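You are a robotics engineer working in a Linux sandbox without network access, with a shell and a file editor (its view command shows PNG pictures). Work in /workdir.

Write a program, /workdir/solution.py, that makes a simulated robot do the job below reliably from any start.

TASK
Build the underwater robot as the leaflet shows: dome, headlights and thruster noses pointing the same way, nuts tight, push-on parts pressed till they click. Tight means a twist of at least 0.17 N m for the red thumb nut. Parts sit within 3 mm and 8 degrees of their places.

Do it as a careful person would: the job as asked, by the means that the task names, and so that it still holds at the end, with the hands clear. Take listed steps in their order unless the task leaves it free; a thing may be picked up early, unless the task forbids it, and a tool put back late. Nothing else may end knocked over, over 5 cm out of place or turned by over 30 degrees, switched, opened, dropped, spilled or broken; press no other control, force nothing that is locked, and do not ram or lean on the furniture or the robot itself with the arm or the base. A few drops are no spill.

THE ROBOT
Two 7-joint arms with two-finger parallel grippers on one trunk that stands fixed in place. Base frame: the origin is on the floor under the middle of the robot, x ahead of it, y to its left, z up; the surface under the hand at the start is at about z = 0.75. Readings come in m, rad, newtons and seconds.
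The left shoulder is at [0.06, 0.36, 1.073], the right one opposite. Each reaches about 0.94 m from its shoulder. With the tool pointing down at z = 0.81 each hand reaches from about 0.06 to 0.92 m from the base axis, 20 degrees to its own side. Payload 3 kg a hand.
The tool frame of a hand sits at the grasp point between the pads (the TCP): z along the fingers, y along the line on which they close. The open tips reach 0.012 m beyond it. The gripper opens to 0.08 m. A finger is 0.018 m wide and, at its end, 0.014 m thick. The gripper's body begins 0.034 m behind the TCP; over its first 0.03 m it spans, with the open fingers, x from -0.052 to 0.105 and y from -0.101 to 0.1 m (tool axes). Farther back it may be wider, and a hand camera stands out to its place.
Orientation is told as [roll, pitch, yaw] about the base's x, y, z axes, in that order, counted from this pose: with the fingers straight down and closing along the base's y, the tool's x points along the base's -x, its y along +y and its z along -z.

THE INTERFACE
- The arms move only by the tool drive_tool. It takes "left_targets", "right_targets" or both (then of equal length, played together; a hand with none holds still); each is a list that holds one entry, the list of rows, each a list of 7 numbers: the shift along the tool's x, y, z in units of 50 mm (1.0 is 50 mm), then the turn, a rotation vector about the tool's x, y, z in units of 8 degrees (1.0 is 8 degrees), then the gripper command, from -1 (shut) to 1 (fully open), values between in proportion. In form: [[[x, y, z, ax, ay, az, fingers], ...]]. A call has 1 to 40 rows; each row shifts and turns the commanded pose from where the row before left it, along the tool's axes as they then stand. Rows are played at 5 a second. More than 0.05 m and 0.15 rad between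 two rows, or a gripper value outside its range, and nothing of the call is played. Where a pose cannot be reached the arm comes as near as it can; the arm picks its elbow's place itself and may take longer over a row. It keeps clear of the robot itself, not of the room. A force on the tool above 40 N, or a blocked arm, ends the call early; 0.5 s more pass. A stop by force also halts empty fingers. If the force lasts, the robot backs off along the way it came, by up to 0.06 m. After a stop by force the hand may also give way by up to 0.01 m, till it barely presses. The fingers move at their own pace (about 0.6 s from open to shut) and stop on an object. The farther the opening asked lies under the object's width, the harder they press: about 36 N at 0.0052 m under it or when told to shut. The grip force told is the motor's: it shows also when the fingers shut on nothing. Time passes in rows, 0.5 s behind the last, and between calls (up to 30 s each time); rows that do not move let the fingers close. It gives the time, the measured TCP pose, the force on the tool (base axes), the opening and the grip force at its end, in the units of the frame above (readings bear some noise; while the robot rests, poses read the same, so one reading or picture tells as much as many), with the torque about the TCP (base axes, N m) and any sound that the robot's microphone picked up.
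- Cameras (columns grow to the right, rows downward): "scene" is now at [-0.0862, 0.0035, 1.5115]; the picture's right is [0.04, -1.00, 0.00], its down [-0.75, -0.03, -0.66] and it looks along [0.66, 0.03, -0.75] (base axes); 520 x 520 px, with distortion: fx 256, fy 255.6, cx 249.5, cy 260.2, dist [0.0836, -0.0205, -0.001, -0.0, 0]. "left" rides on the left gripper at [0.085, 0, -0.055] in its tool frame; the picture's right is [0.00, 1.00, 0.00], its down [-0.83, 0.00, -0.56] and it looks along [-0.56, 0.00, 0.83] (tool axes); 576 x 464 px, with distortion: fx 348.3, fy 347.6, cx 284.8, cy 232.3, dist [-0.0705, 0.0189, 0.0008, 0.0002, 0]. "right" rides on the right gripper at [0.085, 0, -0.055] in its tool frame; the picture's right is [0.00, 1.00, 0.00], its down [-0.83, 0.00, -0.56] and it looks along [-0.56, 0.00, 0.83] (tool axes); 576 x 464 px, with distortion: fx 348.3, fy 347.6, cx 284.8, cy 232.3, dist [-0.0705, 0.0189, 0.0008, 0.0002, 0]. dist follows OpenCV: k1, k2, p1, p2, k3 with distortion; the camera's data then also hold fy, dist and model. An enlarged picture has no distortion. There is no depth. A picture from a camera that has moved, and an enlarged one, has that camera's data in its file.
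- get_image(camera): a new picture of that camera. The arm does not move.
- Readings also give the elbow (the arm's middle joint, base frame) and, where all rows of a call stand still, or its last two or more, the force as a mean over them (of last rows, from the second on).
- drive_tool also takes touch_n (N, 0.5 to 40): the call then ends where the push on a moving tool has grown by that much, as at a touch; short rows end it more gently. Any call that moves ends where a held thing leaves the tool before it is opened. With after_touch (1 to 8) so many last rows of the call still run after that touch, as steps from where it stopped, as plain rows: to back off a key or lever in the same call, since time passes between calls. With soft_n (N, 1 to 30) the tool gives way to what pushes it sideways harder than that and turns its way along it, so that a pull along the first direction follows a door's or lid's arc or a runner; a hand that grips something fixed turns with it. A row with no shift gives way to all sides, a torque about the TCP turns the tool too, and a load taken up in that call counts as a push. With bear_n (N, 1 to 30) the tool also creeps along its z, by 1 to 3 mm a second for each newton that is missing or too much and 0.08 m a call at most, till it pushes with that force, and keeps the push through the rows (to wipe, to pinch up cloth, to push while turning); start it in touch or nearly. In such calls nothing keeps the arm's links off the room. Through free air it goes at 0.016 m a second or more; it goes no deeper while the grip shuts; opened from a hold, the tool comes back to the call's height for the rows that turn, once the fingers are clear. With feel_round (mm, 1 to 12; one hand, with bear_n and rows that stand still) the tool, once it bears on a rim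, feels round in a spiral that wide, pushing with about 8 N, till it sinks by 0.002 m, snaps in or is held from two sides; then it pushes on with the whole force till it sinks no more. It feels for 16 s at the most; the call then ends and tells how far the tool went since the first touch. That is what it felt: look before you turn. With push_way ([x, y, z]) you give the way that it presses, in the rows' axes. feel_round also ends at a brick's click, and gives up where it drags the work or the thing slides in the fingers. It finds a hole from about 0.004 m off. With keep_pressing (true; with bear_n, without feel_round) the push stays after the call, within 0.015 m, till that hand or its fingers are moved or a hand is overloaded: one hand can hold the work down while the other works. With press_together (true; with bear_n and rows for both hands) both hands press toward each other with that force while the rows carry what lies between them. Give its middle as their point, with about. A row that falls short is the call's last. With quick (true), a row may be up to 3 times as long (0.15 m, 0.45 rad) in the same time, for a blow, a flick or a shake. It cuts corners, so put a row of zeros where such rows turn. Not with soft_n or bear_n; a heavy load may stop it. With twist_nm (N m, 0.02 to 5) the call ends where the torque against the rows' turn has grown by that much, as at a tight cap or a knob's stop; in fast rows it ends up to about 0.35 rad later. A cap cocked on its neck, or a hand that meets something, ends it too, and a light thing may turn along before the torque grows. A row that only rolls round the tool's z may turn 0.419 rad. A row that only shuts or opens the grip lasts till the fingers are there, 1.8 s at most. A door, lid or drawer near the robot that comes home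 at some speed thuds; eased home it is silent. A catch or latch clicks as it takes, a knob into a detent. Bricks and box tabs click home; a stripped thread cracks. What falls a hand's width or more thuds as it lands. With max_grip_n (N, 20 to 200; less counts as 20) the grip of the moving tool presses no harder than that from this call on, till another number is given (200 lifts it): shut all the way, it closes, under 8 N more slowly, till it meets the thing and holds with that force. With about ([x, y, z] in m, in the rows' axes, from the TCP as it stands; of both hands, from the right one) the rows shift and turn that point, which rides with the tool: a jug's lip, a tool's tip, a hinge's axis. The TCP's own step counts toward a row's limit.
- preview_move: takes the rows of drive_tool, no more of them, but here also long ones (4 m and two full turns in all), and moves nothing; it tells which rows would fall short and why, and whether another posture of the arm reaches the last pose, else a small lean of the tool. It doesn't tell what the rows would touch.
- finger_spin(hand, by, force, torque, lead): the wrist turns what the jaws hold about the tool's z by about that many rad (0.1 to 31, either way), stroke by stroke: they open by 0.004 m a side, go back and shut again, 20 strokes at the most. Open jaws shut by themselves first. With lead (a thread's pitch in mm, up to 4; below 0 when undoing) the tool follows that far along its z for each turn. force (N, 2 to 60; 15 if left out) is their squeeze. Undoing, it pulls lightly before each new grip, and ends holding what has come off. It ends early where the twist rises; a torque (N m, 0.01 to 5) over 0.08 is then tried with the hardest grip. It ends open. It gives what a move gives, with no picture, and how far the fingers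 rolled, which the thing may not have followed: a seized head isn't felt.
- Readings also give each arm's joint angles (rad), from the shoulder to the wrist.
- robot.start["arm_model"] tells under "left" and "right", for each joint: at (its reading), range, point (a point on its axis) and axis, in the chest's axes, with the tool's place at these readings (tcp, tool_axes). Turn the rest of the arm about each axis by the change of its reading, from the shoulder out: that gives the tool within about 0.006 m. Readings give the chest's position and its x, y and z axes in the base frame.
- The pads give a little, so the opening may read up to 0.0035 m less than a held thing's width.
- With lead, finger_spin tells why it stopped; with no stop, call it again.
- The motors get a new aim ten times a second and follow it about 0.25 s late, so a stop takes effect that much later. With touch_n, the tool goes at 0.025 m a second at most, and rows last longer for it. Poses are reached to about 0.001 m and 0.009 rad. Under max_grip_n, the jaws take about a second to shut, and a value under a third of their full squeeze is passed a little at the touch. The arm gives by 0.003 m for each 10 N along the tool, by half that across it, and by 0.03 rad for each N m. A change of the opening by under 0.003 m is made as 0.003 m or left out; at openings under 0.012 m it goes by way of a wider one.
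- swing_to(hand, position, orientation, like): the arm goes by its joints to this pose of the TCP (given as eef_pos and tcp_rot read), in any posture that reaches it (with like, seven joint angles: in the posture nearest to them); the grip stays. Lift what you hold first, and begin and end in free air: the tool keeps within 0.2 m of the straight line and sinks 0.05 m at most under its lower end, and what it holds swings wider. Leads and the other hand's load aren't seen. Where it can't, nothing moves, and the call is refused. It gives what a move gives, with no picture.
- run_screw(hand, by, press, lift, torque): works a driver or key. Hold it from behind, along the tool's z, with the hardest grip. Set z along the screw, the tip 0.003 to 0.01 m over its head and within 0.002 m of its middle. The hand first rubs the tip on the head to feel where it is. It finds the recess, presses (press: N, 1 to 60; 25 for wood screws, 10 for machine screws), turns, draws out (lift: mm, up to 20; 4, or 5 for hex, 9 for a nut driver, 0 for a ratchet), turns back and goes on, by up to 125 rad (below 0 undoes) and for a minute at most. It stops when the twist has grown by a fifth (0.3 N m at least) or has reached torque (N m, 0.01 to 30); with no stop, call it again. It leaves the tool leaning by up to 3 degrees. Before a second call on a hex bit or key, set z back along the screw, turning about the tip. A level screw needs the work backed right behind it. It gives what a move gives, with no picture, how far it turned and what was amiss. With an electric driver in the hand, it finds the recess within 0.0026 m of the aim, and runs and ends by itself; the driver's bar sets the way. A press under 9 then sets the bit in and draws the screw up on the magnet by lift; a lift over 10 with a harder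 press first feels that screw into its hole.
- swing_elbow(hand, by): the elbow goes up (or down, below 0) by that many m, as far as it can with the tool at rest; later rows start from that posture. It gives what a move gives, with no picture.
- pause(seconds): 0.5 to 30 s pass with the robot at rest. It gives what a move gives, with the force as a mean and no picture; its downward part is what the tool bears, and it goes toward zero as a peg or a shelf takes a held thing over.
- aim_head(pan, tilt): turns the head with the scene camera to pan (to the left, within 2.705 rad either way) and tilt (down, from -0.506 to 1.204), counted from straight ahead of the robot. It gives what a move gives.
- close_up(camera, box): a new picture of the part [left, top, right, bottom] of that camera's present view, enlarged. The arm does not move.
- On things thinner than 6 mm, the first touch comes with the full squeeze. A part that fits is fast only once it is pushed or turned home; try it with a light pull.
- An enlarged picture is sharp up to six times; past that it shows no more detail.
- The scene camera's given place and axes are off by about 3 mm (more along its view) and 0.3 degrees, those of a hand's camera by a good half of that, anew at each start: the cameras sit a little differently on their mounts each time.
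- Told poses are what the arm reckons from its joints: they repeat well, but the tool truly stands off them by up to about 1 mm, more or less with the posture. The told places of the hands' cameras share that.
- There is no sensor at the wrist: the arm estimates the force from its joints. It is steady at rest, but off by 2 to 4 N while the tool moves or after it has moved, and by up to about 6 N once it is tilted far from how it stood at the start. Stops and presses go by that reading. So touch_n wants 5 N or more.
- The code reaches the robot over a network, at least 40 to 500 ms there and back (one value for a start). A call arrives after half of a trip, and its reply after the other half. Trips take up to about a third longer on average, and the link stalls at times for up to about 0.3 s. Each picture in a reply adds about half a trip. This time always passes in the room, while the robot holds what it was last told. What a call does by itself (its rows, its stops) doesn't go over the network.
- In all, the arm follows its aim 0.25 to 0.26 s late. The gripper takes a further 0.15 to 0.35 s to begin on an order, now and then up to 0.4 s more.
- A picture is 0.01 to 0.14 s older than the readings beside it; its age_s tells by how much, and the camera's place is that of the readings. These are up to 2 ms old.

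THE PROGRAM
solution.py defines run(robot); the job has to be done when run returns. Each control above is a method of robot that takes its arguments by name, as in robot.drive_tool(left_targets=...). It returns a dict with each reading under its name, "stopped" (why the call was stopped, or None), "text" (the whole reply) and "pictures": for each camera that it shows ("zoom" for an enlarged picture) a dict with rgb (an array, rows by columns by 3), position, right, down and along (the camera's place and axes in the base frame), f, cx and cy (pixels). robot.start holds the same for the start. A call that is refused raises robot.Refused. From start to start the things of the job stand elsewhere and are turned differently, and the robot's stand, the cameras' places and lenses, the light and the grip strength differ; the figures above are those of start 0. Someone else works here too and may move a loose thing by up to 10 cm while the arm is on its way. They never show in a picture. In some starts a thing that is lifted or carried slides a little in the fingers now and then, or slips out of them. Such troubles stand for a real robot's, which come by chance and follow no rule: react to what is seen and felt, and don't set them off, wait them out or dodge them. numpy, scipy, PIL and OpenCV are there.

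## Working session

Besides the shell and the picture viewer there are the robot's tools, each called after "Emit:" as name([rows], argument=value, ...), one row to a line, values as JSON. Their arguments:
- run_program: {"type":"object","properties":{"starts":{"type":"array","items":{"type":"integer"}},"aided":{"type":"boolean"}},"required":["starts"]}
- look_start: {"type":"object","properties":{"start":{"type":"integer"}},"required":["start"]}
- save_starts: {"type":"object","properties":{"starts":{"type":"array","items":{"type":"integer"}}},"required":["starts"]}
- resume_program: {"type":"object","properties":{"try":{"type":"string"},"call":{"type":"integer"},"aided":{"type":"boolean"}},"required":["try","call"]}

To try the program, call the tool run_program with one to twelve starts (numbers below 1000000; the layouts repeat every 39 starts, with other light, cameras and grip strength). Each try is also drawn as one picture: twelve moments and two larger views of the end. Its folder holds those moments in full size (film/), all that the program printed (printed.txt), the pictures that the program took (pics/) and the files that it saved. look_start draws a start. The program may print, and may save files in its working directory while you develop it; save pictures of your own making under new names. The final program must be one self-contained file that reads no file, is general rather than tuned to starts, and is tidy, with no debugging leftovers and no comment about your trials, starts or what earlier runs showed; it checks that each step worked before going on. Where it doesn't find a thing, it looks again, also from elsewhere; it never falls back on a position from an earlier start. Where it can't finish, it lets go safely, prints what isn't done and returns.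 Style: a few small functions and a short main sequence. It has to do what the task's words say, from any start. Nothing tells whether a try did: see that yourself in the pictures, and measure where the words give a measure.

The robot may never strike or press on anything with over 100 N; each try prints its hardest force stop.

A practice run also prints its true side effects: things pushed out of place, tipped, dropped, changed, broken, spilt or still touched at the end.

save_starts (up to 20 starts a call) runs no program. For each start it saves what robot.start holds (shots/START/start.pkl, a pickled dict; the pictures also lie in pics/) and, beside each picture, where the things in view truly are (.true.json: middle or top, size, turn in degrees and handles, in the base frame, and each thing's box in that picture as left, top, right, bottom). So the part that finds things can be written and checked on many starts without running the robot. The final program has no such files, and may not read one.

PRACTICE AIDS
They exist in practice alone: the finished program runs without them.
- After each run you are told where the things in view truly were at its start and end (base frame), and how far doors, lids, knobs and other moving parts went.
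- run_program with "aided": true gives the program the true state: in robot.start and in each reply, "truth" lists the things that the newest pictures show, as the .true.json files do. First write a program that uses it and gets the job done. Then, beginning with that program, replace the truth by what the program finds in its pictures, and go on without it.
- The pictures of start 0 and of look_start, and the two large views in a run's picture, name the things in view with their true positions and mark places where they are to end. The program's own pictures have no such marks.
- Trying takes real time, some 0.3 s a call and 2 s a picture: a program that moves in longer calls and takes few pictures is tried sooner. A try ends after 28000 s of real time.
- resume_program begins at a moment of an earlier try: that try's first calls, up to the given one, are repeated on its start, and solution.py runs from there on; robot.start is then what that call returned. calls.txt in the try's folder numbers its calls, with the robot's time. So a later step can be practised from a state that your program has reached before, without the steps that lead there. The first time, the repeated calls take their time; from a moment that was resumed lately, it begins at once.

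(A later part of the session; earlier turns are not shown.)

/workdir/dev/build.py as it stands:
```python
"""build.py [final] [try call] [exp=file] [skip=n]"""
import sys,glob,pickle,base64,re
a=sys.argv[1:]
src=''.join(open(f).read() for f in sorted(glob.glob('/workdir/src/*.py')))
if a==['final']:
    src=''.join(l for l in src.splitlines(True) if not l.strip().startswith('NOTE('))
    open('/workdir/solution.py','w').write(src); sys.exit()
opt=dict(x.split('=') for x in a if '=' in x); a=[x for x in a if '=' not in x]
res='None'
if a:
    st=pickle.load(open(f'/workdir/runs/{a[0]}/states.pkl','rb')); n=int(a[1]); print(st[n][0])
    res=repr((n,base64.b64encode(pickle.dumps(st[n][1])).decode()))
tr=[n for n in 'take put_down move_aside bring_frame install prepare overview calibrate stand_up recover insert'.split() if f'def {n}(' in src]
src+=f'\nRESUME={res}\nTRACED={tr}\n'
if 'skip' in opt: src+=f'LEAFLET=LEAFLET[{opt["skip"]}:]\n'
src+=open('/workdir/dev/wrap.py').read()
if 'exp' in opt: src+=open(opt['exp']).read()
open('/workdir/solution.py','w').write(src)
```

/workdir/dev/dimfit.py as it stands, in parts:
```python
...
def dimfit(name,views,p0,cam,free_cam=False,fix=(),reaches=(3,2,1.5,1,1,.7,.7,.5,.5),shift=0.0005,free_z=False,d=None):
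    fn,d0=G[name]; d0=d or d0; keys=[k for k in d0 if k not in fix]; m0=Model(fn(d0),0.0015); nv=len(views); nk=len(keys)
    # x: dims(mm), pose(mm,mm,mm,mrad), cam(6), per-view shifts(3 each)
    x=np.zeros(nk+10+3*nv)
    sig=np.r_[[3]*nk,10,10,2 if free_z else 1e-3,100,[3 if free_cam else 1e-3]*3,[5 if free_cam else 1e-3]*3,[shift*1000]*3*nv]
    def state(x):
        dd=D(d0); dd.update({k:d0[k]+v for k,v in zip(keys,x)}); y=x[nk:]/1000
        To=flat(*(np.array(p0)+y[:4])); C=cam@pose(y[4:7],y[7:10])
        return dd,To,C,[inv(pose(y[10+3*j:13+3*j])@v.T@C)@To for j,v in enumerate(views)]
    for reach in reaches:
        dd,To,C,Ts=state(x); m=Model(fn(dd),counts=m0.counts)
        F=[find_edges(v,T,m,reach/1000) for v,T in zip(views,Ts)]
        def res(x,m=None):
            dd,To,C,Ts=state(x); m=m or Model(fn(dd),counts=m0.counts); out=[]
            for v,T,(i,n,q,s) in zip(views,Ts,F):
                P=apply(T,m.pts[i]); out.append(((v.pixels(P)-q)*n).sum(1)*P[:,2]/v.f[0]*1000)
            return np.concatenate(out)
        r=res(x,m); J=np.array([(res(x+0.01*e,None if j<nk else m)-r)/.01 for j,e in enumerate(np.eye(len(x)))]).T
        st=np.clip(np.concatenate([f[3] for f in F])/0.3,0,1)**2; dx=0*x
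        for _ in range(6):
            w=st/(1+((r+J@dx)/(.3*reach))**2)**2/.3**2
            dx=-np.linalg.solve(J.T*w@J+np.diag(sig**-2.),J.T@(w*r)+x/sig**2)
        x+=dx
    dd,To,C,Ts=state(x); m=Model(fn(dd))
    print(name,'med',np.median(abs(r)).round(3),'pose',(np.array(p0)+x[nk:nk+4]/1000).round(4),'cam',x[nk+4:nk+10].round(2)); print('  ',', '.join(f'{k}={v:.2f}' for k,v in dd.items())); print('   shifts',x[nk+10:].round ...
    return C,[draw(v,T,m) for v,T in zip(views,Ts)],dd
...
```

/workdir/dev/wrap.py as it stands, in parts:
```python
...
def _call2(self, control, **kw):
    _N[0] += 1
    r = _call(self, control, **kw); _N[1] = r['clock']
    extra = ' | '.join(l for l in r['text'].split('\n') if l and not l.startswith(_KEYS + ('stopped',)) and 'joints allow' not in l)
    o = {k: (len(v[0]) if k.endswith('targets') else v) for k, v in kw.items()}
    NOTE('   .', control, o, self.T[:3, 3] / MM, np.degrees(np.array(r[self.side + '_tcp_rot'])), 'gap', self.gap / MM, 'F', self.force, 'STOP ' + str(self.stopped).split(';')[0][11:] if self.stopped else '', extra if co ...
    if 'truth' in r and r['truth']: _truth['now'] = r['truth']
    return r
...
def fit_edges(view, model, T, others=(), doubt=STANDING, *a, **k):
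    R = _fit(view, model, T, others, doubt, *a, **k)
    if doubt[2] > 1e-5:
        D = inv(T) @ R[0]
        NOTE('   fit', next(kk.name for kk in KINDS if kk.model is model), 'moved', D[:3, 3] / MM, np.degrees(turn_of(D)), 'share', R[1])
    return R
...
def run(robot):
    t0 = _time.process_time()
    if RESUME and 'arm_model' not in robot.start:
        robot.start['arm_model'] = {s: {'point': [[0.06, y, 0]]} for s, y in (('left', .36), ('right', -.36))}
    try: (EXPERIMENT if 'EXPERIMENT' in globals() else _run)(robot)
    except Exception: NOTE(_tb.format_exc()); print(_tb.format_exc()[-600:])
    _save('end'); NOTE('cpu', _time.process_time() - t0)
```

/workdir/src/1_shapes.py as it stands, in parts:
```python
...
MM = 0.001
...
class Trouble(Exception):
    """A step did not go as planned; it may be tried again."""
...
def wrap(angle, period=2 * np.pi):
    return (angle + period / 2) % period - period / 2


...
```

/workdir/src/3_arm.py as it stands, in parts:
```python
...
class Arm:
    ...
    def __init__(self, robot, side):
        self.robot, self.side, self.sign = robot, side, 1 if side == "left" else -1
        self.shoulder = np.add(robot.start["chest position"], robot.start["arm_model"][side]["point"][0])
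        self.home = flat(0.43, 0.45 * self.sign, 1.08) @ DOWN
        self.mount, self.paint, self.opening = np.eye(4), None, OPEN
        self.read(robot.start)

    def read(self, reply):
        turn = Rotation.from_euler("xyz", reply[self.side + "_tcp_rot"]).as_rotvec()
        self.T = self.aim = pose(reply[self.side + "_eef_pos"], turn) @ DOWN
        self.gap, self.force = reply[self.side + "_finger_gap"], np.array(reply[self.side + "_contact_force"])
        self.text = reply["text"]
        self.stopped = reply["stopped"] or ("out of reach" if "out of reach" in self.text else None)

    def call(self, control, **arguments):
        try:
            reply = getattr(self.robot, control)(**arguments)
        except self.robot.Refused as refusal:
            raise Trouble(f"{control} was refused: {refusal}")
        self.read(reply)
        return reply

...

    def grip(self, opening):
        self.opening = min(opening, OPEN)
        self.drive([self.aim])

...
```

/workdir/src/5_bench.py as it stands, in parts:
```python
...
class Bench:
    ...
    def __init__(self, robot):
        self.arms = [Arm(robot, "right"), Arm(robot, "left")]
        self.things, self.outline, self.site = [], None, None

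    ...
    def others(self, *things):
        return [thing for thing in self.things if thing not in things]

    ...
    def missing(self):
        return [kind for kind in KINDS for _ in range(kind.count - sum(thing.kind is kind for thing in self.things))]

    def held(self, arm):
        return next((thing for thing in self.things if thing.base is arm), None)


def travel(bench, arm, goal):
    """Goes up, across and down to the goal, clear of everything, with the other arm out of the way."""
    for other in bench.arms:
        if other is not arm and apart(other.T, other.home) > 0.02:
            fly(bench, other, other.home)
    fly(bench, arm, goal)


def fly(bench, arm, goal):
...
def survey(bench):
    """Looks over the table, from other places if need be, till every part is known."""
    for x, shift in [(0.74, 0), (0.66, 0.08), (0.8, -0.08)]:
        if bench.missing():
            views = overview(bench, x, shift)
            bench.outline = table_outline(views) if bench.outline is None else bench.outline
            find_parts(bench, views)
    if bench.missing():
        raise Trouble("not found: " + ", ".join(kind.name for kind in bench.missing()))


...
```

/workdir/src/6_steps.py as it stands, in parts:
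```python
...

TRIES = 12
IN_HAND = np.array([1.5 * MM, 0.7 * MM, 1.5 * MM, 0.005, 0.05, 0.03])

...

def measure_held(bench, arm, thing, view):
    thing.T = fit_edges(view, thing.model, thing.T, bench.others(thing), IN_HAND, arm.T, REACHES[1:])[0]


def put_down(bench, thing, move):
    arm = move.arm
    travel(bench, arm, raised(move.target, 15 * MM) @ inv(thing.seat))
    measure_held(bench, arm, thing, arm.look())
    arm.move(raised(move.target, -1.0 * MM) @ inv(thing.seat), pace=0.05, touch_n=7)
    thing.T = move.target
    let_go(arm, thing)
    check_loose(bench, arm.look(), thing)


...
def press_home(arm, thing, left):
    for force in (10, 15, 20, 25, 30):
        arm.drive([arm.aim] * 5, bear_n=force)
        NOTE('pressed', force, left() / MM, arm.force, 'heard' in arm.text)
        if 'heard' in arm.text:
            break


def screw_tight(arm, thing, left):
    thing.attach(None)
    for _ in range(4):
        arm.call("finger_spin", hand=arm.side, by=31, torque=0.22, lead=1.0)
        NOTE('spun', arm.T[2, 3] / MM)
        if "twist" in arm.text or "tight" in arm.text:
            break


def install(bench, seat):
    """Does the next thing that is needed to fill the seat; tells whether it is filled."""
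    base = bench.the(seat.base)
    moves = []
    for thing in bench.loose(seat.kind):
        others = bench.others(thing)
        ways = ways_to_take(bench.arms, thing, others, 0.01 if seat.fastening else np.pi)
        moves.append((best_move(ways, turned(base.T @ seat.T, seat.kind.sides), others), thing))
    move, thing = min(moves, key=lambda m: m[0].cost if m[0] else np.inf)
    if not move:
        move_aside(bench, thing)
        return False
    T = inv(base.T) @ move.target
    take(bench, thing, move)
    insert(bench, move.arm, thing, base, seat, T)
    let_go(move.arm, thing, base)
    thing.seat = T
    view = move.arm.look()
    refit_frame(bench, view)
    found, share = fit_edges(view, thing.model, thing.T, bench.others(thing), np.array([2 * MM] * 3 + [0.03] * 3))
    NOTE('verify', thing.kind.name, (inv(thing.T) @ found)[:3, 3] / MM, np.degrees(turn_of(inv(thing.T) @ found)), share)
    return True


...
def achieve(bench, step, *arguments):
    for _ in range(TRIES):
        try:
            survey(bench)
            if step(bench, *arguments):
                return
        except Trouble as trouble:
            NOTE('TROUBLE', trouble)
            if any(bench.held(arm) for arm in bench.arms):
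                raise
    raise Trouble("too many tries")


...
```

```bash
cd /workdir; python3 - <<'E'
s=open('src/3_arm.py').read()
s=s.replace('''    def grip(self, opening):''','''    def unwind(self):
        """Goes home by the joints, to the posture that the arm had at the start."""
        self.call("swing_to", hand=self.side, position=self.home[:3, 3].tolist(), orientation=[0, 0, 0], like=self.posture)

    def grip(self, opening):''')
s=s.replace('''        self.mount, self.paint''','''        self.posture = [0.1 * self.sign, -0.3, 0.1 * self.sign, 2.4, 0, 1.0, 0.2 * self.sign]
        self.mount, self.paint''')
open('src/3_arm.py','w').write(s)
s=open('src/5_bench.py').read()
s=s.replace("            fly(bench, other, other.home)\n","            fly(bench, other, other.home)\n            other.unwind()\n")
s=s.replace('''        if bench.missing():
            views''','''        if len(bench.missing()) > bench.given_up:
            views''').replace('''    if bench.missing():
        raise Trouble("not found: " + ", ".join(kind.name for kind in bench.missing()))
''','''    if len(bench.missing()) > bench.given_up:
        bench.given_up = len(bench.missing())
        raise Trouble("not found: " + ", ".join(kind.name for kind in bench.missing()))
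''').replace('''    if bench.missing():
        raise Trouble(f"a {''','''    if len(bench.missing()) > bench.given_up:
        raise Trouble(f"a {''').replace("self.site = [], None, None","self.site, self.given_up = [], None, None, 0")
open('src/5_bench.py','w').write(s)
s=open('src/6_steps.py').read()
a=s.index("def measure_held"); b=s.index("def put_down")
s=s[:a]+'''def measure_held(bench, arm, thing, view):
    """Measures how the thing sits in the fingers; it is taken to have slid only where that shows clearly."""
    (firm, share), (slid, better) = [fit_edges(view, thing.model, thing.T, bench.others(thing), doubt, arm.T)
                                     for doubt in (FIRM, SLID)]
    thing.T = slid if better > share + 0.06 else firm


'''+s[b:]
s=s.replace("IN_HAND = np.array([1.5 * MM, 0.7 * MM, 1.5 * MM, 0.005, 0.05, 0.03])","FIRM = np.array([0.3 * MM, 0.7 * MM, 0.2 * MM, 1e-6, 1e-6, 0.02])\nSLID = np.array([4 * MM, 0.7 * MM, 4 * MM, 1e-6, 0.15, 0.02])")
s=s.replace("for force in (10, 15, 20, 25, 30):","for force in (20, 25, 30):").replace('torque=0.22','torque=0.25').replace("for _ in range(4):\n        arm.call(\"finger","for _ in range(6):\n        arm.call(\"finger")
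s=s.replace('''    move, thing = min(moves''','''    if not moves:
        return True
    move, thing = min(moves''')
s=s.replace('''            if any(bench.held(arm) for arm in bench.arms):
                raise
''','''            for arm in bench.arms:
                if bench.held(arm):
                    if "left the tool" not in arm.text:
                        raise
                    bench.things.remove(bench.held(arm))
''')
s=s.replace("TRIES = 12","TRIES = 14")
open('src/6_steps.py','w').write(s)
s=open('dev/wrap.py').read()
s=s.replace("'F', self.force,","'F', self.force, 'q', np.array(r[self.side + '_joint angles']),")
s=s.replace("print(_tb.format_exc()[-600:])","print(_tb.format_exc()[-150:])")
open('dev/wrap.py','w').write(s)
E
python3 dev/build.py
```

```text
(no output)
```

Emit:
run_program(starts=[0,1,2,3,4,5])

```text
start 0: the program ran to its end; ended at 342 s after 173 calls; force stops 0; side effects: none; picture: runs/017_start0/film.png
truly, at the start (base frame, m): vehicle frame middle [0.756, 0.061, 0.794], turned -90.0 degrees; pressure hull middle [0.854, -0.133, 0.779], turned -95.0 degrees; vehicle deck middle [0.926, 0.358, 0.767], turned -64.0 degrees; ballast weight middle [0.867, -0.03, 0.764], turned -120.0 degrees; ballast weight middle [0.652, -0.037, 0.764], turned -98.0 degrees; battery pack middle [0.912, -0.321, 0.768], turned -117.0 degrees; thruster middle [0.774, -0.109, 0.774], turned -98.0 degrees; headlight middle [0.777, -0.168, 0.769], turned -67.0 degrees; red thumb nut middle [0.577, -0.015, 0.757], turned -107.0 degrees; propeller middle [0.746, -0.229, 0.759], turned -83.0 degrees; propeller guard middle [0.606, 0.164, 0.764], turned -84.0 degrees; float middle [0.622, 0.254, 0.766], turned -58.0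 degrees; float middle [0.724, 0.233, 0.766], turned -126.0 degrees; thruster middle [0.713, -0.12, 0.774], turned -62.0 degrees; headlight middle [0.6, -0.198, 0.769], turned -123.0 degrees; red thumb nut middle [0.584, -0.078, 0.757], turned -73.0 degrees
truly, at the end (base frame, m): vehicle frame middle [0.629, 0.05, 0.794], turned -90.0 degrees; pressure hull middle [0.854, -0.133, 0.779], turned -95.0 degrees; vehicle deck middle [0.926, 0.358, 0.767], turned -64.0 degrees; ballast weight middle [0.867, -0.03, 0.764], turned -120.0 degrees; ballast weight middle [0.675, 0.028, 0.778], turned -38.0 degrees; battery pack middle [0.912, -0.321, 0.768], turned -117.0 degrees; thruster middle [0.774, -0.109, 0.774], turned -98.0 degrees; headlight middle [0.777, -0.168, 0.769], turned -67.0 degrees; red thumb nut middle [0.601, -0.129, 0.757], turned -106.0 degrees; propeller middle [0.746, -0.229, 0.759], turned -83.0 degrees; propeller guard middle [0.59, 0.331, 0.764], turned -84.0 degrees; float middle [0.622, 0.254, 0.766], turned -58.0 degrees; float middle [0.724, 0.233, 0.766], turned -126.0 degrees; thruster middle [0.713, -0.12, 0.774], turned -62.0 degrees; headlight middle [0.6, -0.198, 0.769], turned -123.0 degrees; red thumb nut middle [0.651, -0.149, 0.757], turned -74.0 degrees

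    ~~~~~~~^^^^^^^^^^^^^^^^^^^^^^
  File "solution.py", line 1091, in achieve
    raise Trouble("too many tries")
<run_path>.Trouble: too many tries

start 1: the program ran to its end; ended at 1358 s after 575 calls; force stops 0; side effects: none; picture: runs/017_start1/film.png
truly, at the start (base frame, m): vehicle frame middle [0.783, 0.077, 0.794], turned -89.0 degrees; pressure hull middle [0.911, -0.199, 0.779], turned -66.0 degrees; vehicle deck middle [0.816, 0.356, 0.767], turned -94.0 degrees; ballast weight middle [0.776, -0.068, 0.764], turned -103.0 degrees; ballast weight middle [0.795, -0.14, 0.764], turned -96.0 degrees; battery pack middle [0.796, -0.293, 0.768], turned -107.0 degrees; thruster middle [0.666, 0.005, 0.774], turned -127.0 degrees; headlight middle [0.714, -0.222, 0.769], turned -125.0 degrees; red thumb nut middle [0.658, -0.082, 0.757], turned -75.0 degrees; propeller middle [0.704, -0.15, 0.759], turned -81.0 degrees; propeller guard middle [0.616, 0.165, 0.764], turned -110.0 degrees; float middle [0.684, 0.243, 0.766], turned -88.0 degrees; float middle [0.598, 0.293, 0.766], turned -105.0 degrees; thruster middle [0.6, -0.138, 0.774], turned -85.0 degrees; headlight middle [0.599, -0.228, 0.769], turned -90.0 degrees; red thumb nut middle [0.718, -0.073, 0.757], turned -116.0 degrees
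truly, at the end (base frame, m): vehicle frame middle [0.631, 0.051, 0.794], turned -89.0 degrees; vehicle deck middle [0.632, 0.05, 0.843], turned -89.0 degrees; ballast weight middle [0.587, 0.028, 0.778], turned -172.0 degrees; thruster middle [0.585, 0.123, 0.789], turned -89.0 degrees; headlight middle [0.677, -0.026, 0.783], turned -89.0 degrees; red thumb nut middle [0.68, 0.08, 0.838], turned -99.0 degrees; propeller middle [0.587, 0.025, 0.844], turned -89.0 degrees; propeller guard middle [0.587, 0.027, 0.845], turned -148.0 degrees; float middle [0.677, -0.029, 0.847], turned -89.0 degrees; float middle [0.586, 0.129, 0.847], turned 1.0 degrees; headlight middle [0.587, -0.027, 0.783], turned -89.0 degrees; red thumb nut middle [0.58, 0.078, 0.838], turned -51.0 degrees; propeller middle [0.677, 0.027, 0.844], turned -90.0 degrees; propeller guard middle [0.677, 0.029, 0.845], turned -89.0 degrees; float middle [0.674, 0.131, 0.847], turned 2.0 degrees; float middle [0.589, -0.031, 0.847], turned -179.0 degrees

start 2: the program ran to its end; ended at 1297 s after 589 calls; force stops 1, the hardest at 40 N; side effects: none; picture: runs/017_start2/film.png
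truly, at the start (base frame, m): vehicle frame middle [0.752, 0.096, 0.794], turned -91.0 degrees; pressure hull middle [0.889, -0.068, 0.779], turned -69.0 degrees; vehicle deck middle [0.838, 0.392, 0.767], turned -107.0 degrees; ballast weight middle [0.719, -0.055, 0.764], turned -76.0 degrees; ballast weight middle [0.772, -0.17, 0.764], turned -96.0 degrees; battery pack middle [0.791, -0.326, 0.768], turned -106.0 degrees; thruster middle [0.775, -0.109, 0.774], turned -115.0 degrees; headlight middle [0.72, -0.174, 0.769], turned -70.0 degrees; red thumb nut middle [0.634, -0.089, 0.757], turned -97.0 degrees; propeller middle [0.665, -0.221, 0.759], turned -83.0 degrees; propeller guard middle [0.609, 0.184, 0.764], turned -96.0 degrees; float middle [0.641, 0.256, 0.766], turned -92.0 degrees; float middle [0.669, 0.334, 0.766], turned -77.0 degrees; thruster middle [0.831, -0.194, 0.774], turned -97.0 degrees; headlight middle [0.587, -0.287, 0.769], turned -83.0 degrees; red thumb nut middle [0.659, -0.15, 0.757], turned -93.0 degrees
truly, at the end (base frame, m): vehicle frame middle [0.651, 0.009, 0.794], turned -89.0 degrees; pressure hull middle [0.652, -0.018, 0.792], turned -89.0 degrees; vehicle deck middle [0.652, 0.008, 0.843], turned -89.0 degrees; ballast weight middle [0.606, -0.013, 0.778], turned -38.0 degrees; thruster middle [0.605, 0.081, 0.789], turned -90.0 degrees; headlight middle [0.606, -0.069, 0.783], turned -89.0 degrees; red thumb nut middle [0.7, 0.037, 0.838], turned -124.0 degrees; propeller middle [0.607, -0.018, 0.844], turned -100.0 degrees; propeller guard middle [0.607, -0.015, 0.845], turned -149.0 degrees; float middle [0.697, -0.072, 0.847], turned -89.0 degrees; float middle [0.607, 0.087, 0.847], turned -89.0 degrees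; headlight middle [0.697, -0.068, 0.783], turned -89.0 degrees; red thumb nut middle [0.6, 0.036, 0.838], turned -76.0 degrees; propeller middle [0.697, -0.017, 0.844], turned -91.0 degrees; propeller guard middle [0.697, -0.014, 0.845], turned -149.0 degrees; float middle [0.695, 0.088, 0.847], turned -89.0 degrees

start 3: the program ran to its end; ended at 1175 s after 551 calls; force stops 0; side effects: none; picture: runs/017_start3/film.png
truly, at the start (base frame, m): vehicle frame middle [0.797, 0.072, 0.794], turned -96.0 degrees; pressure hull middle [0.87, -0.196, 0.779], turned -70.0 degrees; vehicle deck middle [0.913, 0.335, 0.767], turned -90.0 degrees; ballast weight middle [0.764, -0.098, 0.764], turned -86.0 degrees; ballast weight middle [0.771, -0.165, 0.764], turned -105.0 degrees; battery pack middle [0.822, -0.341, 0.768], turned -84.0 degrees; thruster middle [0.71, -0.1, 0.774], turned -116.0 degrees; headlight middle [0.744, -0.26, 0.769], turned -104.0 degrees; red thumb nut middle [0.625, -0.092, 0.757], turned -79.0 degrees; propeller middle [0.67, -0.223, 0.759], turned -82.0 degrees; propeller guard middle [0.669, 0.173, 0.764], turned -112.0 degrees; float middle [0.788, 0.264, 0.766], turned -52.0 degrees; float middle [0.778, 0.371, 0.766], turned -61.0 degrees; thruster middle [0.713, -0.165, 0.774], turned -104.0 degrees; headlight middle [0.745, -0.311, 0.769], turned -123.0 degrees; red thumb nut middle [0.609, -0.138, 0.757], turned -80.0 degrees
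truly, at the end (base frame, m): vehicle frame middle [0.651, 0.028, 0.794], turned -91.0 degrees; pressure hull middle [0.651, 0.002, 0.792], turned -91.0 degrees; vehicle deck middle [0.652, 0.027, 0.843], turned -90.0 degrees; ballast weight middle [0.606, 0.006, 0.778], turned 163.0 degrees; headlight middle [0.695, -0.05, 0.783], turned -91.0 degrees; red thumb nut middle [0.701, 0.056, 0.838], turned -123.0 degrees; propeller middle [0.697, 0.003, 0.844], turned -91.0 degrees; propeller guard middle [0.607, 0.006, 0.845], turned -150.0 degrees; float middle [0.696, 0.107, 0.847], turned -90.0 degrees; float middle [0.608, -0.052, 0.847], turned 180.0 degrees; thruster middle [0.606, 0.101, 0.789], turned -91.0 degrees; headlight middle [0.605, -0.049, 0.783], turned -91.0 degrees; red thumb nut middle [0.601, 0.057, 0.838], turned -75.0 degrees; propeller middle [0.606, 0.003, 0.844], turned -102.0 degrees; propeller guard middle [0.697, 0.005, 0.845], turned -91.0 degrees; float middle [0.608, 0.108, 0.847], turned -1.0 degrees

start 4: the program ran to its end; ended at 286 s after 139 calls; force stops 0; side effects: none; picture: runs/017_start4/film.png
truly, at the start (base frame, m): vehicle frame middle [0.778, 0.056, 0.794], turned -91.0 degrees; pressure hull middle [0.857, -0.168, 0.779], turned -94.0 degrees; vehicle deck middle [0.833, 0.362, 0.767], turned -90.0 degrees; ballast weight middle [0.878, -0.007, 0.764], turned -122.0 degrees; ballast weight middle [0.775, -0.094, 0.764], turned -71.0 degrees; battery pack middle [0.904, -0.292, 0.768], turned -79.0 degrees; thruster middle [0.594, -0.018, 0.774], turned -125.0 degrees; headlight middle [0.814, -0.279, 0.769], turned -80.0 degrees; red thumb nut middle [0.613, -0.089, 0.757],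 turned -115.0 degrees; propeller middle [0.753, -0.223, 0.759], turned -109.0 degrees; propeller guard middle [0.668, 0.159, 0.764], turned -98.0 degrees; float middle [0.635, 0.234, 0.766], turned -110.0 degrees; float middle [0.712, 0.244, 0.766], turned -103.0 degrees; thruster middle [0.777, -0.169, 0.774], turned -80.0 degrees; headlight middle [0.759, -0.285, 0.769], turned -113.0 degrees; red thumb nut middle [0.704, -0.179, 0.757], turned -104.0 degrees
truly, at the end (base frame, m): vehicle frame middle [0.641, 0.038, 0.794], turned -90.0 degrees; pressure hull middle [0.857, -0.168, 0.779], turned -94.0 degrees; vehicle deck middle [0.833, 0.362, 0.767], turned -90.0 degrees; ballast weight middle [0.687, 0.016, 0.778], turned 35.0 degrees; battery pack middle [0.904, -0.292, 0.768], turned -79.0 degrees; thruster middle [0.597, -0.155, 0.774], turned -119.0 degrees; headlight middle [0.814, -0.279, 0.769], turned -80.0 degrees; red thumb nut middle [0.67, -0.14, 0.757], turned -116.0 degrees; propeller middle [0.753, -0.223, 0.759], turned -109.0 degrees; propeller guard middle [0.67, 0.319, 0.764], turned -97.0 degrees; float middle [0.635, 0.234, 0.766], turned -110.0 degrees; float middle [0.712, 0.244, 0.766], turned -103.0 degrees; thruster middle [0.777, -0.169, 0.774], turned -80.0 degrees; headlight middle [0.759, -0.285, 0.769], turned -113.0 degrees; red thumb nut middle [0.704, -0.179, 0.757], turned -104.0 degrees; propeller middle [0.693, -0.254, 0.759], turned -82.0 degrees

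    ~~~~~~~^^^^^^^^^^^^^^^^^^^^^^
  File "solution.py", line 1091, in achieve
    raise Trouble("too many tries")
<run_path>.Trouble: too many tries

start 5: the program ran to its end; ended at 477 s after 240 calls; force stops 0; side effects: none; picture: runs/017_start5/film.png
truly, at the start (base frame, m): vehicle frame middle [0.824, 0.088, 0.794], turned -95.0 degrees; pressure hull middle [0.874, -0.141, 0.779], turned -94.0 degrees; vehicle deck middle [0.909, 0.357, 0.767], turned -68.0 degrees; ballast weight middle [0.795, -0.088, 0.764], turned -65.0 degrees; ballast weight middle [0.771, -0.155, 0.764], turned -128.0 degrees; battery pack middle [0.854, -0.305, 0.768], turned -76.0 degrees; thruster middle [0.593, -0.071, 0.774], turned -124.0 degrees; headlight middle [0.803, -0.278, 0.769], turned -102.0 degrees; red thumb nut middle [0.702, 0.026, 0.757], turned -122.0 degrees; propeller middle [0.593, -0.184, 0.759], turned -103.0 degrees; propeller guard middle [0.629, 0.147, 0.764], turned -97.0 degrees; float middle [0.656, 0.235, 0.766], turned -90.0 degrees; float middle [0.682, 0.321, 0.766], turned -115.0 degrees; thruster middle [0.716, -0.084, 0.774], turned -68.0 degrees; headlight middle [0.798, -0.329, 0.769], turned -108.0 degrees; red thumb nut middle [0.749, -0.212, 0.757], turned -129.0 degrees
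truly, at the end (base frame, m): vehicle frame middle [0.824, 0.088, 0.794], turned -95.0 degrees; pressure hull middle [0.874, -0.141, 0.779], turned -94.0 degrees; vehicle deck middle [0.909, 0.357, 0.767], turned -68.0 degrees; ballast weight middle [0.795, -0.088, 0.764], turned -65.0 degrees; ballast weight middle [0.771, -0.155, 0.764], turned -128.0 degrees; battery pack middle [0.854, -0.305, 0.768], turned -76.0 degrees; thruster middle [0.658, -0.173, 0.774], turned -118.0 degrees; headlight middle [0.803, -0.278, 0.769], turned -102.0 degrees; red thumb nut middle [0.709, 0.19, 0.757], turned -123.0 degrees; propeller middle [0.593, -0.184, 0.759], turned -103.0 degrees; propeller guard middle [0.589, 0.21, 0.764], turned -97.0 degrees; float middle [0.656, 0.235, 0.766], turned -90.0 degrees; float middle [0.682, 0.321, 0.766], turned -115.0 degrees; thruster middle [0.716, -0.084, 0.774], turned -68.0 degrees; headlight middle [0.798, -0.329, 0.769], turned -108.0 degrees; red thumb nut middle [0.749, -0.212, 0.757], turned -129.0 degrees
epare)
    ~~~~~~~^^^^^^^^^^^^^^^^
  File "solution.py", line 1091, in achieve
    raise Trouble("too many tries")
<run_path>.Trouble: too many tries
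```

```bash
cd /workdir; for d in runs/017_*; do echo == $d; grep -E 'TROUBLE|Error|Trouble:|cpu' $d/log.txt | cut -c1-170 | head -20; done
```

```text
== runs/017_start0
#71 157s TROUBLE the propeller guard stands otherwise than it seemed
#74 162s TROUBLE the propeller guard stands otherwise than it seemed
#92 189s TROUBLE a propeller guard is not where it was
#173 341s TROUBLE there is no way to move the ballast weight aside
#173 341s TROUBLE there is no way to move the ballast weight aside
#173 341s TROUBLE there is no way to move the ballast weight aside
#173 341s TROUBLE there is no way to move the ballast weight aside
#173 341s TROUBLE there is no way to move the ballast weight aside
#173 341s TROUBLE there is no way to move the ballast weight aside
#173 341s TROUBLE there is no way to move the ballast weight aside
#173 341s TROUBLE there is no way to move the ballast weight aside
#173 341s TROUBLE there is no way to move the ballast weight aside
#173 341s TROUBLE there is no way to move the ballast weight aside
#173 341s TROUBLE there is no way to move the ballast weight aside
#173 341s TROUBLE there is no way to move the ballast weight aside
#173 341s TROUBLE there is no way to move the ballast weight aside
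#173 341s TROUBLE there is no way to move the ballast weight aside
<run_path>.Trouble: too many tries
#173 341s cpu 59.15
== runs/017_start1
#100 223s TROUBLE a ballast weight is not where it was
#408 1079s TROUBLE the fingers met something beside the propeller
#575 1358s cpu 76.27
== runs/017_start2
#243 430s TROUBLE a pressure hull is not where it was
#530 1192s TROUBLE the left arm was stopped on its way: stopped in row 9 (left hand): the held thing left the tool; the commanded pose is now the measured one
#589 1297s cpu 75.29
== runs/017_start3
#238 408s TROUBLE the thruster stands otherwise than it seemed
#551 1175s cpu 68.12
== runs/017_start4
#41 122s TROUBLE the thruster stands otherwise than it seemed
#139 286s TROUBLE there is no way to move the ballast weight aside
#139 286s TROUBLE there is no way to move the ballast weight aside
#139 286s TROUBLE there is no way to move the ballast weight aside
#139 286s TROUBLE there is no way to move the ballast weight aside
#139 286s TROUBLE there is no way to move the ballast weight aside
#139 286s TROUBLE there is no way to move the ballast weight aside
#139 286s TROUBLE there is no way to move the ballast weight aside
#139 286s TROUBLE there is no way to move the ballast weight aside
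#139 286s TROUBLE there is no way to move the ballast weight aside
#139 286s TROUBLE there is no way to move the ballast weight aside
#139 286s TROUBLE there is no way to move the ballast weight aside
#139 286s TROUBLE there is no way to move the ballast weight aside
#139 286s TROUBLE there is no way to move the ballast weight aside
#139 286s TROUBLE there is no way to move the ballast weight aside
<run_path>.Trouble: too many tries
#139 286s cpu 48.82
== runs/017_start5
#39 124s TROUBLE the thruster stands otherwise than it seemed
#54 149s TROUBLE a thumb nut is not where it was
#73 202s TROUBLE the propeller guard stands otherwise than it seemed
<run_path>.Trouble: too many tries
#240 476s cpu 49.27
```

```bash
cd /workdir; ls; ls src dev; wc -l src/*; cat src/1_shapes.py
```

```text
dev
pics
runs
shots
solution.py
src
start0
dev:
build.py
camL0.npy
camR0.npy
col.py
df2.py
df3.py
dimfit.py
geo.py
lg.sh
lib0.py
models.py
mont.py
off.py
ortho.py
tdet.py
util.py
wrap.py

src:
1_shapes.py
2_vision.py
3_arm.py
4_plan.py
5_bench.py
6_steps.py
  284 src/1_shapes.py
  264 src/2_vision.py
  108 src/3_arm.py
   89 src/4_plan.py
  101 src/5_bench.py
  252 src/6_steps.py
 1098 total
"""Builds the underwater robot kit in the order of its leaflet.

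Every part has a small solid model.  Parts are found by their colours, measured by fitting the
model's edges to the hand cameras' pictures, and moved with grasps that are checked for reach and
clearance.  The frame is first carried to where both arms can work on it with the fingers down.
"""
from collections import namedtuple
from functools import cached_property, lru_cache
from itertools import product

import cv2
import numpy as np
from numpy.linalg import inv, norm
from scipy.spatial import KDTree
from scipy.spatial.transform import Rotation

MM = 0.001
TABLE = 0.75
DOWN = np.diag([-1.0, 1.0, -1.0, 1.0])
UNKNOWN, BARE, GREY, DARK, BLUE, GREEN, YELLOW, ORANGE, RED, SHINY, ROTOR = range(11)


class Trouble(Exception):
    """A step did not go as planned; it may be tried again."""


# ---------------------------------------------------------------- poses

def unit(v):
    return v / np.maximum(norm(v, axis=-1, keepdims=True), 1e-12)


def wrap(angle, period=2 * np.pi):
    return (angle + period / 2) % period - period / 2


def pose(place=(0, 0, 0), turn=(0, 0, 0)):
    T = np.eye(4)
    T[:3, :3] = cv2.Rodrigues(np.array(turn, float))[0]
    T[:3, 3] = place
    return T


def flat(x=0, y=0, z=0, yaw=0):
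    return pose((x, y, z), (0, 0, yaw))


def apply(T, points):
    return points @ T[:3, :3].T + T[:3, 3]


def turn_of(T):
    return Rotation.from_matrix(T[:3, :3]).as_rotvec()


def yaw_of(T):
    return np.arctan2(T[1, 0] - T[0, 1], T[0, 0] + T[1, 1])


def lean_of(T):
    return np.arccos(np.clip(T[2, 2], -1, 1))


def apart(A, B):
    return norm(A[:3, 3] - B[:3, 3])


# ---------------------------------------------------------------- solid models (drawn in mm)

def circle(r, n=24, phase=0.5):
    a = (np.arange(n) + phase) * 2 * np.pi / n
    return r * np.c_[np.cos(a), np.sin(a)]


def rect(a, b, rounding=0):
    corners = np.array([[1, 1], [-1, 1], [-1, -1], [1, -1]]) * [a / 2 - rounding, b / 2 - rounding]
    return np.repeat(corners, 4, 0) + circle(rounding, 16) if rounding else corners


def loft(colour, sections, at=(0, 0), axis="z", edges="all", placed=np.eye(4)):
    """A convex solid through outlines at heights along z or x; edges tells which of them show."""
    rings = np.array([np.c_[outline + at, np.full(len(outline), h)] for outline, h in sections]) * MM
    return colour, apply(placed, rings if axis == "z" else rings[..., [2, 0, 1]]), edges


def prism(colour, outline, low, high, *where, **how):
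    return loft(colour, [(outline, low), (outline, high)], *where, **how)


def lathe(colour, profile, *where, **how):
    return loft(colour, [(circle(r), h) for r, h in profile], *where, **how)


def dome(r, base, height):
    return [(r * np.cos(a), base + height * np.sin(a)) for a in np.linspace(0, 1.4, 5)]


class Model:
    """Convex solids, kept as their bounding planes and as sample points along their edges."""

    def __init__(self, solids):
        self.colours = np.array([colour for colour, _, _ in solids] + [UNKNOWN])
        self.rings = [rings for _, rings, _ in solids]
        self.planes, edges, shown = [], [], []
        for _, rings, which in solids:
            ahead = np.roll(rings, -1, 1)
            side = unit(np.cross(ahead[1:] - rings[:-1], rings[1:] - ahead[:-1]))
            cap = np.tile(unit(np.cross(rings[0, 1] - rings[0, 0], rings[0, 2] - rings[0, 1])), (1, rings.shape[1], 1))
            bands = np.vstack([-cap, side, cap])
            normals = bands.reshape(-1, 3)[rings.shape[1] - 1:1 - rings.shape[1]]
            self.planes.append((normals, (rings.reshape(-1, 3) @ normals.T).max(0) - 0.1 * MM))
            around = np.concatenate([rings, ahead, bands[:-1], bands[1:]], -1).reshape(-1, 12)
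            along = np.concatenate([rings[:-1], rings[1:], side, np.roll(side, 1, 1)], -1).reshape(-1, 12)
            edges += [along, around[:-rings.shape[1]], around[-rings.shape[1]:]]
            shown += [which == "all"] * (len(along) + len(around) - rings.shape[1]) + [which != "none"] * rings.shape[1]
        edges = np.vstack(edges)
        corners = np.vstack([edges[:, :3], edges[:, 3:6]])
        self.centre = (corners.min(0) + corners.max(0)) / 2
        self.radius = norm(corners - self.centre, axis=1).max()
        run = edges[:, 3:6] - edges[:, :3]
        counts = np.ceil(norm(run, axis=1) / (1.0 * MM + self.radius / 80)).astype(int)
        edge = np.repeat(np.arange(len(edges)), counts)
        share = np.concatenate([(np.arange(n) + 0.5) / n for n in counts])
        points = edges[edge, :3] + run[edge] * share[:, None]
        self.cloud = points[np.unique(np.round(points / (2.5 * MM)), axis=0, return_index=True)[1]]
        keep = np.array(shown)[edge]
        self.points, edge = points[keep], edge[keep]
        self.tangents, self.faces = unit(run)[edge], edges[edge, 6:].reshape(-1, 2, 3)
        self.sharp = (self.faces[:, 0] * self.faces[:, 1]).sum(1) < 0.8

    def cast(self, eye, rays):
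        """For each ray, the multiple of it at which it first meets a solid, and which (-1: none)."""
        first, solid = np.full(len(rays), np.inf), np.full(len(rays), -1)
        near = np.flatnonzero(norm(np.cross(unit(rays), self.centre - eye), axis=1) < self.radius)
        for k, (normals, offsets) in enumerate(self.planes if len(near) else ()):
            slope = rays[near] @ normals.T + 1e-12
            t = (offsets - normals @ eye) / slope
            enter, leave = np.where(slope < 0, t, 0).max(1), np.where(slope > 0, t, np.inf).min(1)
            hit = (enter < leave) & (enter < first[near])
            first[near[hit]], solid[near[hit]] = enter[hit], k
        return first, solid

    def hides(self, eye, points):
        rays = points - eye
        return self.cast(eye, rays)[0] < 1 - 0.5 * MM / norm(rays, axis=1)

    def outline(self, eye):
        """Indices of the edge points that show from eye."""
        front = (self.faces * (eye - self.points)[:, None]).sum(-1) > 0
        i = np.flatnonzero((front[:, 0] != front[:, 1]) | (front[:, 0] & self.sharp))
        return i[~self.hides(eye, self.points[i])]


def frame_solids():
    solids = [prism(DARK, rect(220, 132), 7.2, 13), prism(DARK, rect(216, 128), 0, 7.2, edges="none")]
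    sockets = [(GREEN, rect(49.5, 35.5), (-81, 0))] + [(GREY, rect(17.5, 45.3), (x, 0)) for x in (-35.4, 59.5)]
    for s in (1, -1):
        sockets += [(GREY, rect(29.5, 23.5), (-76, s * 45)), (GREY, rect(25.5, 21.5), (76, s * 45)),
                    (GREY, circle(15.85), (22, s * 45))]
        solids += [prism(SHINY, circle(6.5), 13, 76, (-28, s * 50)),
                   lathe(SHINY, [(3, 76), (3, 88), (2, 89)], (-28, s * 50))]
        solids += [prism(SHINY, circle(3.5), 13, 76, (x, s * 61)) for x in (-105, 105)]
    for colour, outline, at in sockets:
        hollow = outline * (1 - 3.5 / abs(outline).max(0))
        solids += [prism(colour, outline, 13, 22, at, edges="top"), prism(DARK, hollow, 21, 22.1, at, edges="none")]
    return solids


def deck_solids():
    solids = [prism(GREY, rect(220, 136), 0, 4), prism(DARK, circle(3.9), 4, 15, (-80, 0)),
              loft(DARK, [(rect(70, 14, 2), 4), (rect(70, 14, 2), 32), (rect(67, 11, 2), 34)], edges="none")]
    for s in (1, -1):
        solids += [prism(DARK, circle(19.45), 4, 9.5, (22, s * 45)),
                   prism(SHINY, circle(3.9), 3, 4.1, (-28, s * 50), edges="top")]
        solids += [prism(DARK, rect(11.8, 11.8), 4, 14.8, (x, s * 44)) for x in (-80, 80)]
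    return solids


def hull_solids():
    half = np.array([[19.1, 6.2], [26.1, 15.4], [26.1, 43.7], [14, 56.7]])
    flange = np.vstack([half, half[::-1] * [-1, 1]])
    solids = [prism(BLUE, circle(23.6), -45, 58.1, (0, 30.3), "x"), lathe(DARK, dome(22.6, 58.1, 22.3), (0, 30.3), "x")]
    for x in (-47.6, 47.6):
        solids += [prism(SHINY, flange, x - 5.05, x + 5.05, (0, 0), "x"), prism(SHINY, rect(10.1, 38), 0, 6.2, (x, 0))]
    return solids


def propeller_solids():
    blades = [prism(ORANGE, circle(5.8, 6, 0), -0.5, 0.5, placed=flat(yaw=a) @ pose((0.0106, 0, 0.0047), (0.32, 0, 0)))
              for a in np.radians([0, 120, 240])]
    return [lathe(ORANGE, [(6.15, 0), (6.15, 17.5), (4.65, 19)])] + blades


def guard_solids():
    spokes = [prism(BLUE, rect(40, 2.3), 27, 28.2, edges="top", placed=flat(yaw=a)) for a in np.radians([0, 60, 120])]
    return [prism(BLUE, circle(23.15), 0, 28), prism(SHINY, circle(20), 27, 28.1, edges="top")] + spokes


@lru_cache
def fingers(gap_mm):
    """Both fingers, a little oversize, in the tool's frame."""
    pieces = [[(-1, 16, -8), (-1, 16, 13)], [(11, 28, -36), (11, 28, -22), (6, 17, -7)]]
    return Model([loft(DARK, [(rect(22, b - a) + [0, s * (gap_mm + a + b) / 2], z) for a, b, z in piece])
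                  for s in (1, -1) for piece in pieces])


Grasp = namedtuple("Grasp", "T width tilt rank")


class Kind:
    """A kind of part.  It looks the same from `sides` directions about its upright axis (0: round).

    grips lists the ways to hold it, best first, as (point between the pads, width, heading of the
    hand or None for any) in mm and degrees.  The hand may also lean round the part by `rolls`.
    """

    def __init__(self, name, count, colour, sides, solids, grips, rolls=(0,)):
        self.name, self.count, self.colour, self.sides, self.model = name, count, colour, sides, Model(solids)
        self.grasps = []
        for rank, (point, width, heading) in enumerate(grips):
            headings = range(0, 360, 15) if heading is None else (heading, heading + 180)
            for roll, yaw, tilt in np.radians(list(product(rolls, headings, range(-42, 43, 7)))):
                T = pose(np.array(point) * MM, (roll, 0, 0)) @ flat(yaw=yaw) @ pose(turn=(0, tilt, 0)) @ flat(z=7 * MM)
                self.grasps.append(Grasp(T @ DOWN, width * MM, lean_of(T), rank))


FRAME = Kind("frame", 1, DARK, 1, frame_solids(), [((-28, y, 56), 13, None) for y in (-50, 50)])
DECK = Kind("deck", 1, GREY, 1, deck_solids(), [((0, 0, 18), 14, 0), ((0, 0, 21), 70, 90)])
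HULL = Kind("pressure hull", 1, BLUE, 1, hull_solids(), [((x, 0, 30.3), 47, 0) for x in (-14, 0, 20, -28)],
            rolls=(0, -15, 15, -25, 25, -34, 34))
GUARD = Kind("propeller guard", 2, BLUE, 6, guard_solids(), [((0, 0, 22), 46, None)])
FLOAT = Kind("float", 4, YELLOW, 4, [prism(YELLOW, rect(46, 46, 5), 0, 32)], [((0, 0, 23), 46, 0), ((0, 0, 23), 46, 90)])
THRUSTER = Kind("thruster", 2, BLUE, 1,
                [prism(BLUE, circle(18), -13, 13, (0, 31), "x"), prism(DARK, rect(22, 16), 0, 14),
                 prism(ROTOR, circle(14.5), -13.1, -12, (0, 31), "x"), prism(SHINY, circle(14.5), 12, 13.1, (0, 31), "x"),
                 lathe(DARK, [(5.9, 13), (4.7, 16), (1.5, 20)], (0, 31), "x")],
                [((0, 0, 44), 26, 90), ((0, 0, 28), 36, 0)])
BATTERY = Kind("battery pack", 1, GREEN, 2,
               [loft(GREEN, [(rect(42, 28), 0), (rect(42, 28), 31.8), (rect(38, 24), 33.8)])]
               + [prism(SHINY, circle(2.6), 33.8, 35.2, (x, 0)) for x in (-12, 12)],
               [((0, 0, 25), 28, 0), ((0, 0, 25), 42, 90)])
BEACON = Kind("beacon", 1, RED, 0, [prism(DARK, circle(9), 0, 35), lathe(RED, [(8.75, 35)] + dome(8.75, 39.6, 10.9))],
              [((0, 0, 23), 18, None)])
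NUT = Kind("thumb nut", 2, RED, 0,
           [prism(RED, circle(12.1), 4.6, 14.9), prism(RED, circle(7), 0, 4.6, edges="none"),
            prism(SHINY, circle(3.3), 14, 15, edges="top")], [((0, 0, 10.5), 24, None)])
PROPELLER = Kind("propeller", 2, ORANGE, 3, propeller_solids(), [((0, 0, 14), 12, None)])
HEADLIGHT = Kind("headlight", 2, DARK, 1,
                 [lathe(DARK, [(8, -12), (11, -9), (11, 9)], (0, 25), "x"), prism(DARK, rect(18, 14), 0, 15.5),
                  prism(GREY, circle(12.55), 9, 14.8, (0, 25), "x"), prism(SHINY, circle(10.5), 14.8, 15.1, (0, 25), "x")],
                 [((-1.5, 0, 24), 22, 0), ((1.5, 0, 25), 27, 90)])
WEIGHT = Kind("ballast weight", 2, GREY, 0,
              [lathe(SHINY, [(12, 0), (12, 27), (11, 28)]), prism(GREY, circle(11), 27, 28.1, edges="none")],
              [((0, 0, 19), 24, None)])
KINDS = [FRAME, DECK, HULL, GUARD, FLOAT, THRUSTER, BATTERY, BEACON, NUT, PROPELLER, HEADLIGHT, WEIGHT]


class Thing:
    """One part.  It stands at T; when fitted or held, it rides at `seat` on its `base`."""

    def __init__(self, kind, T):
        self.kind, self.model, self.seat, self.base = kind, kind.model, T, None

    @property
    def T(self):
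        return self.seat if self.base is None else self.base.T @ self.seat

    @T.setter
    def T(self, T):
        self.seat = T if self.base is None else inv(self.base.T) @ T

    def attach(self, base):
        T, self.base = self.T, base
        self.T = T

    @property
    def middle(self):
        return apply(self.T, self.model.centre)

    @property
    def cloud(self):
        return apply(self.T, self.model.cloud)
```

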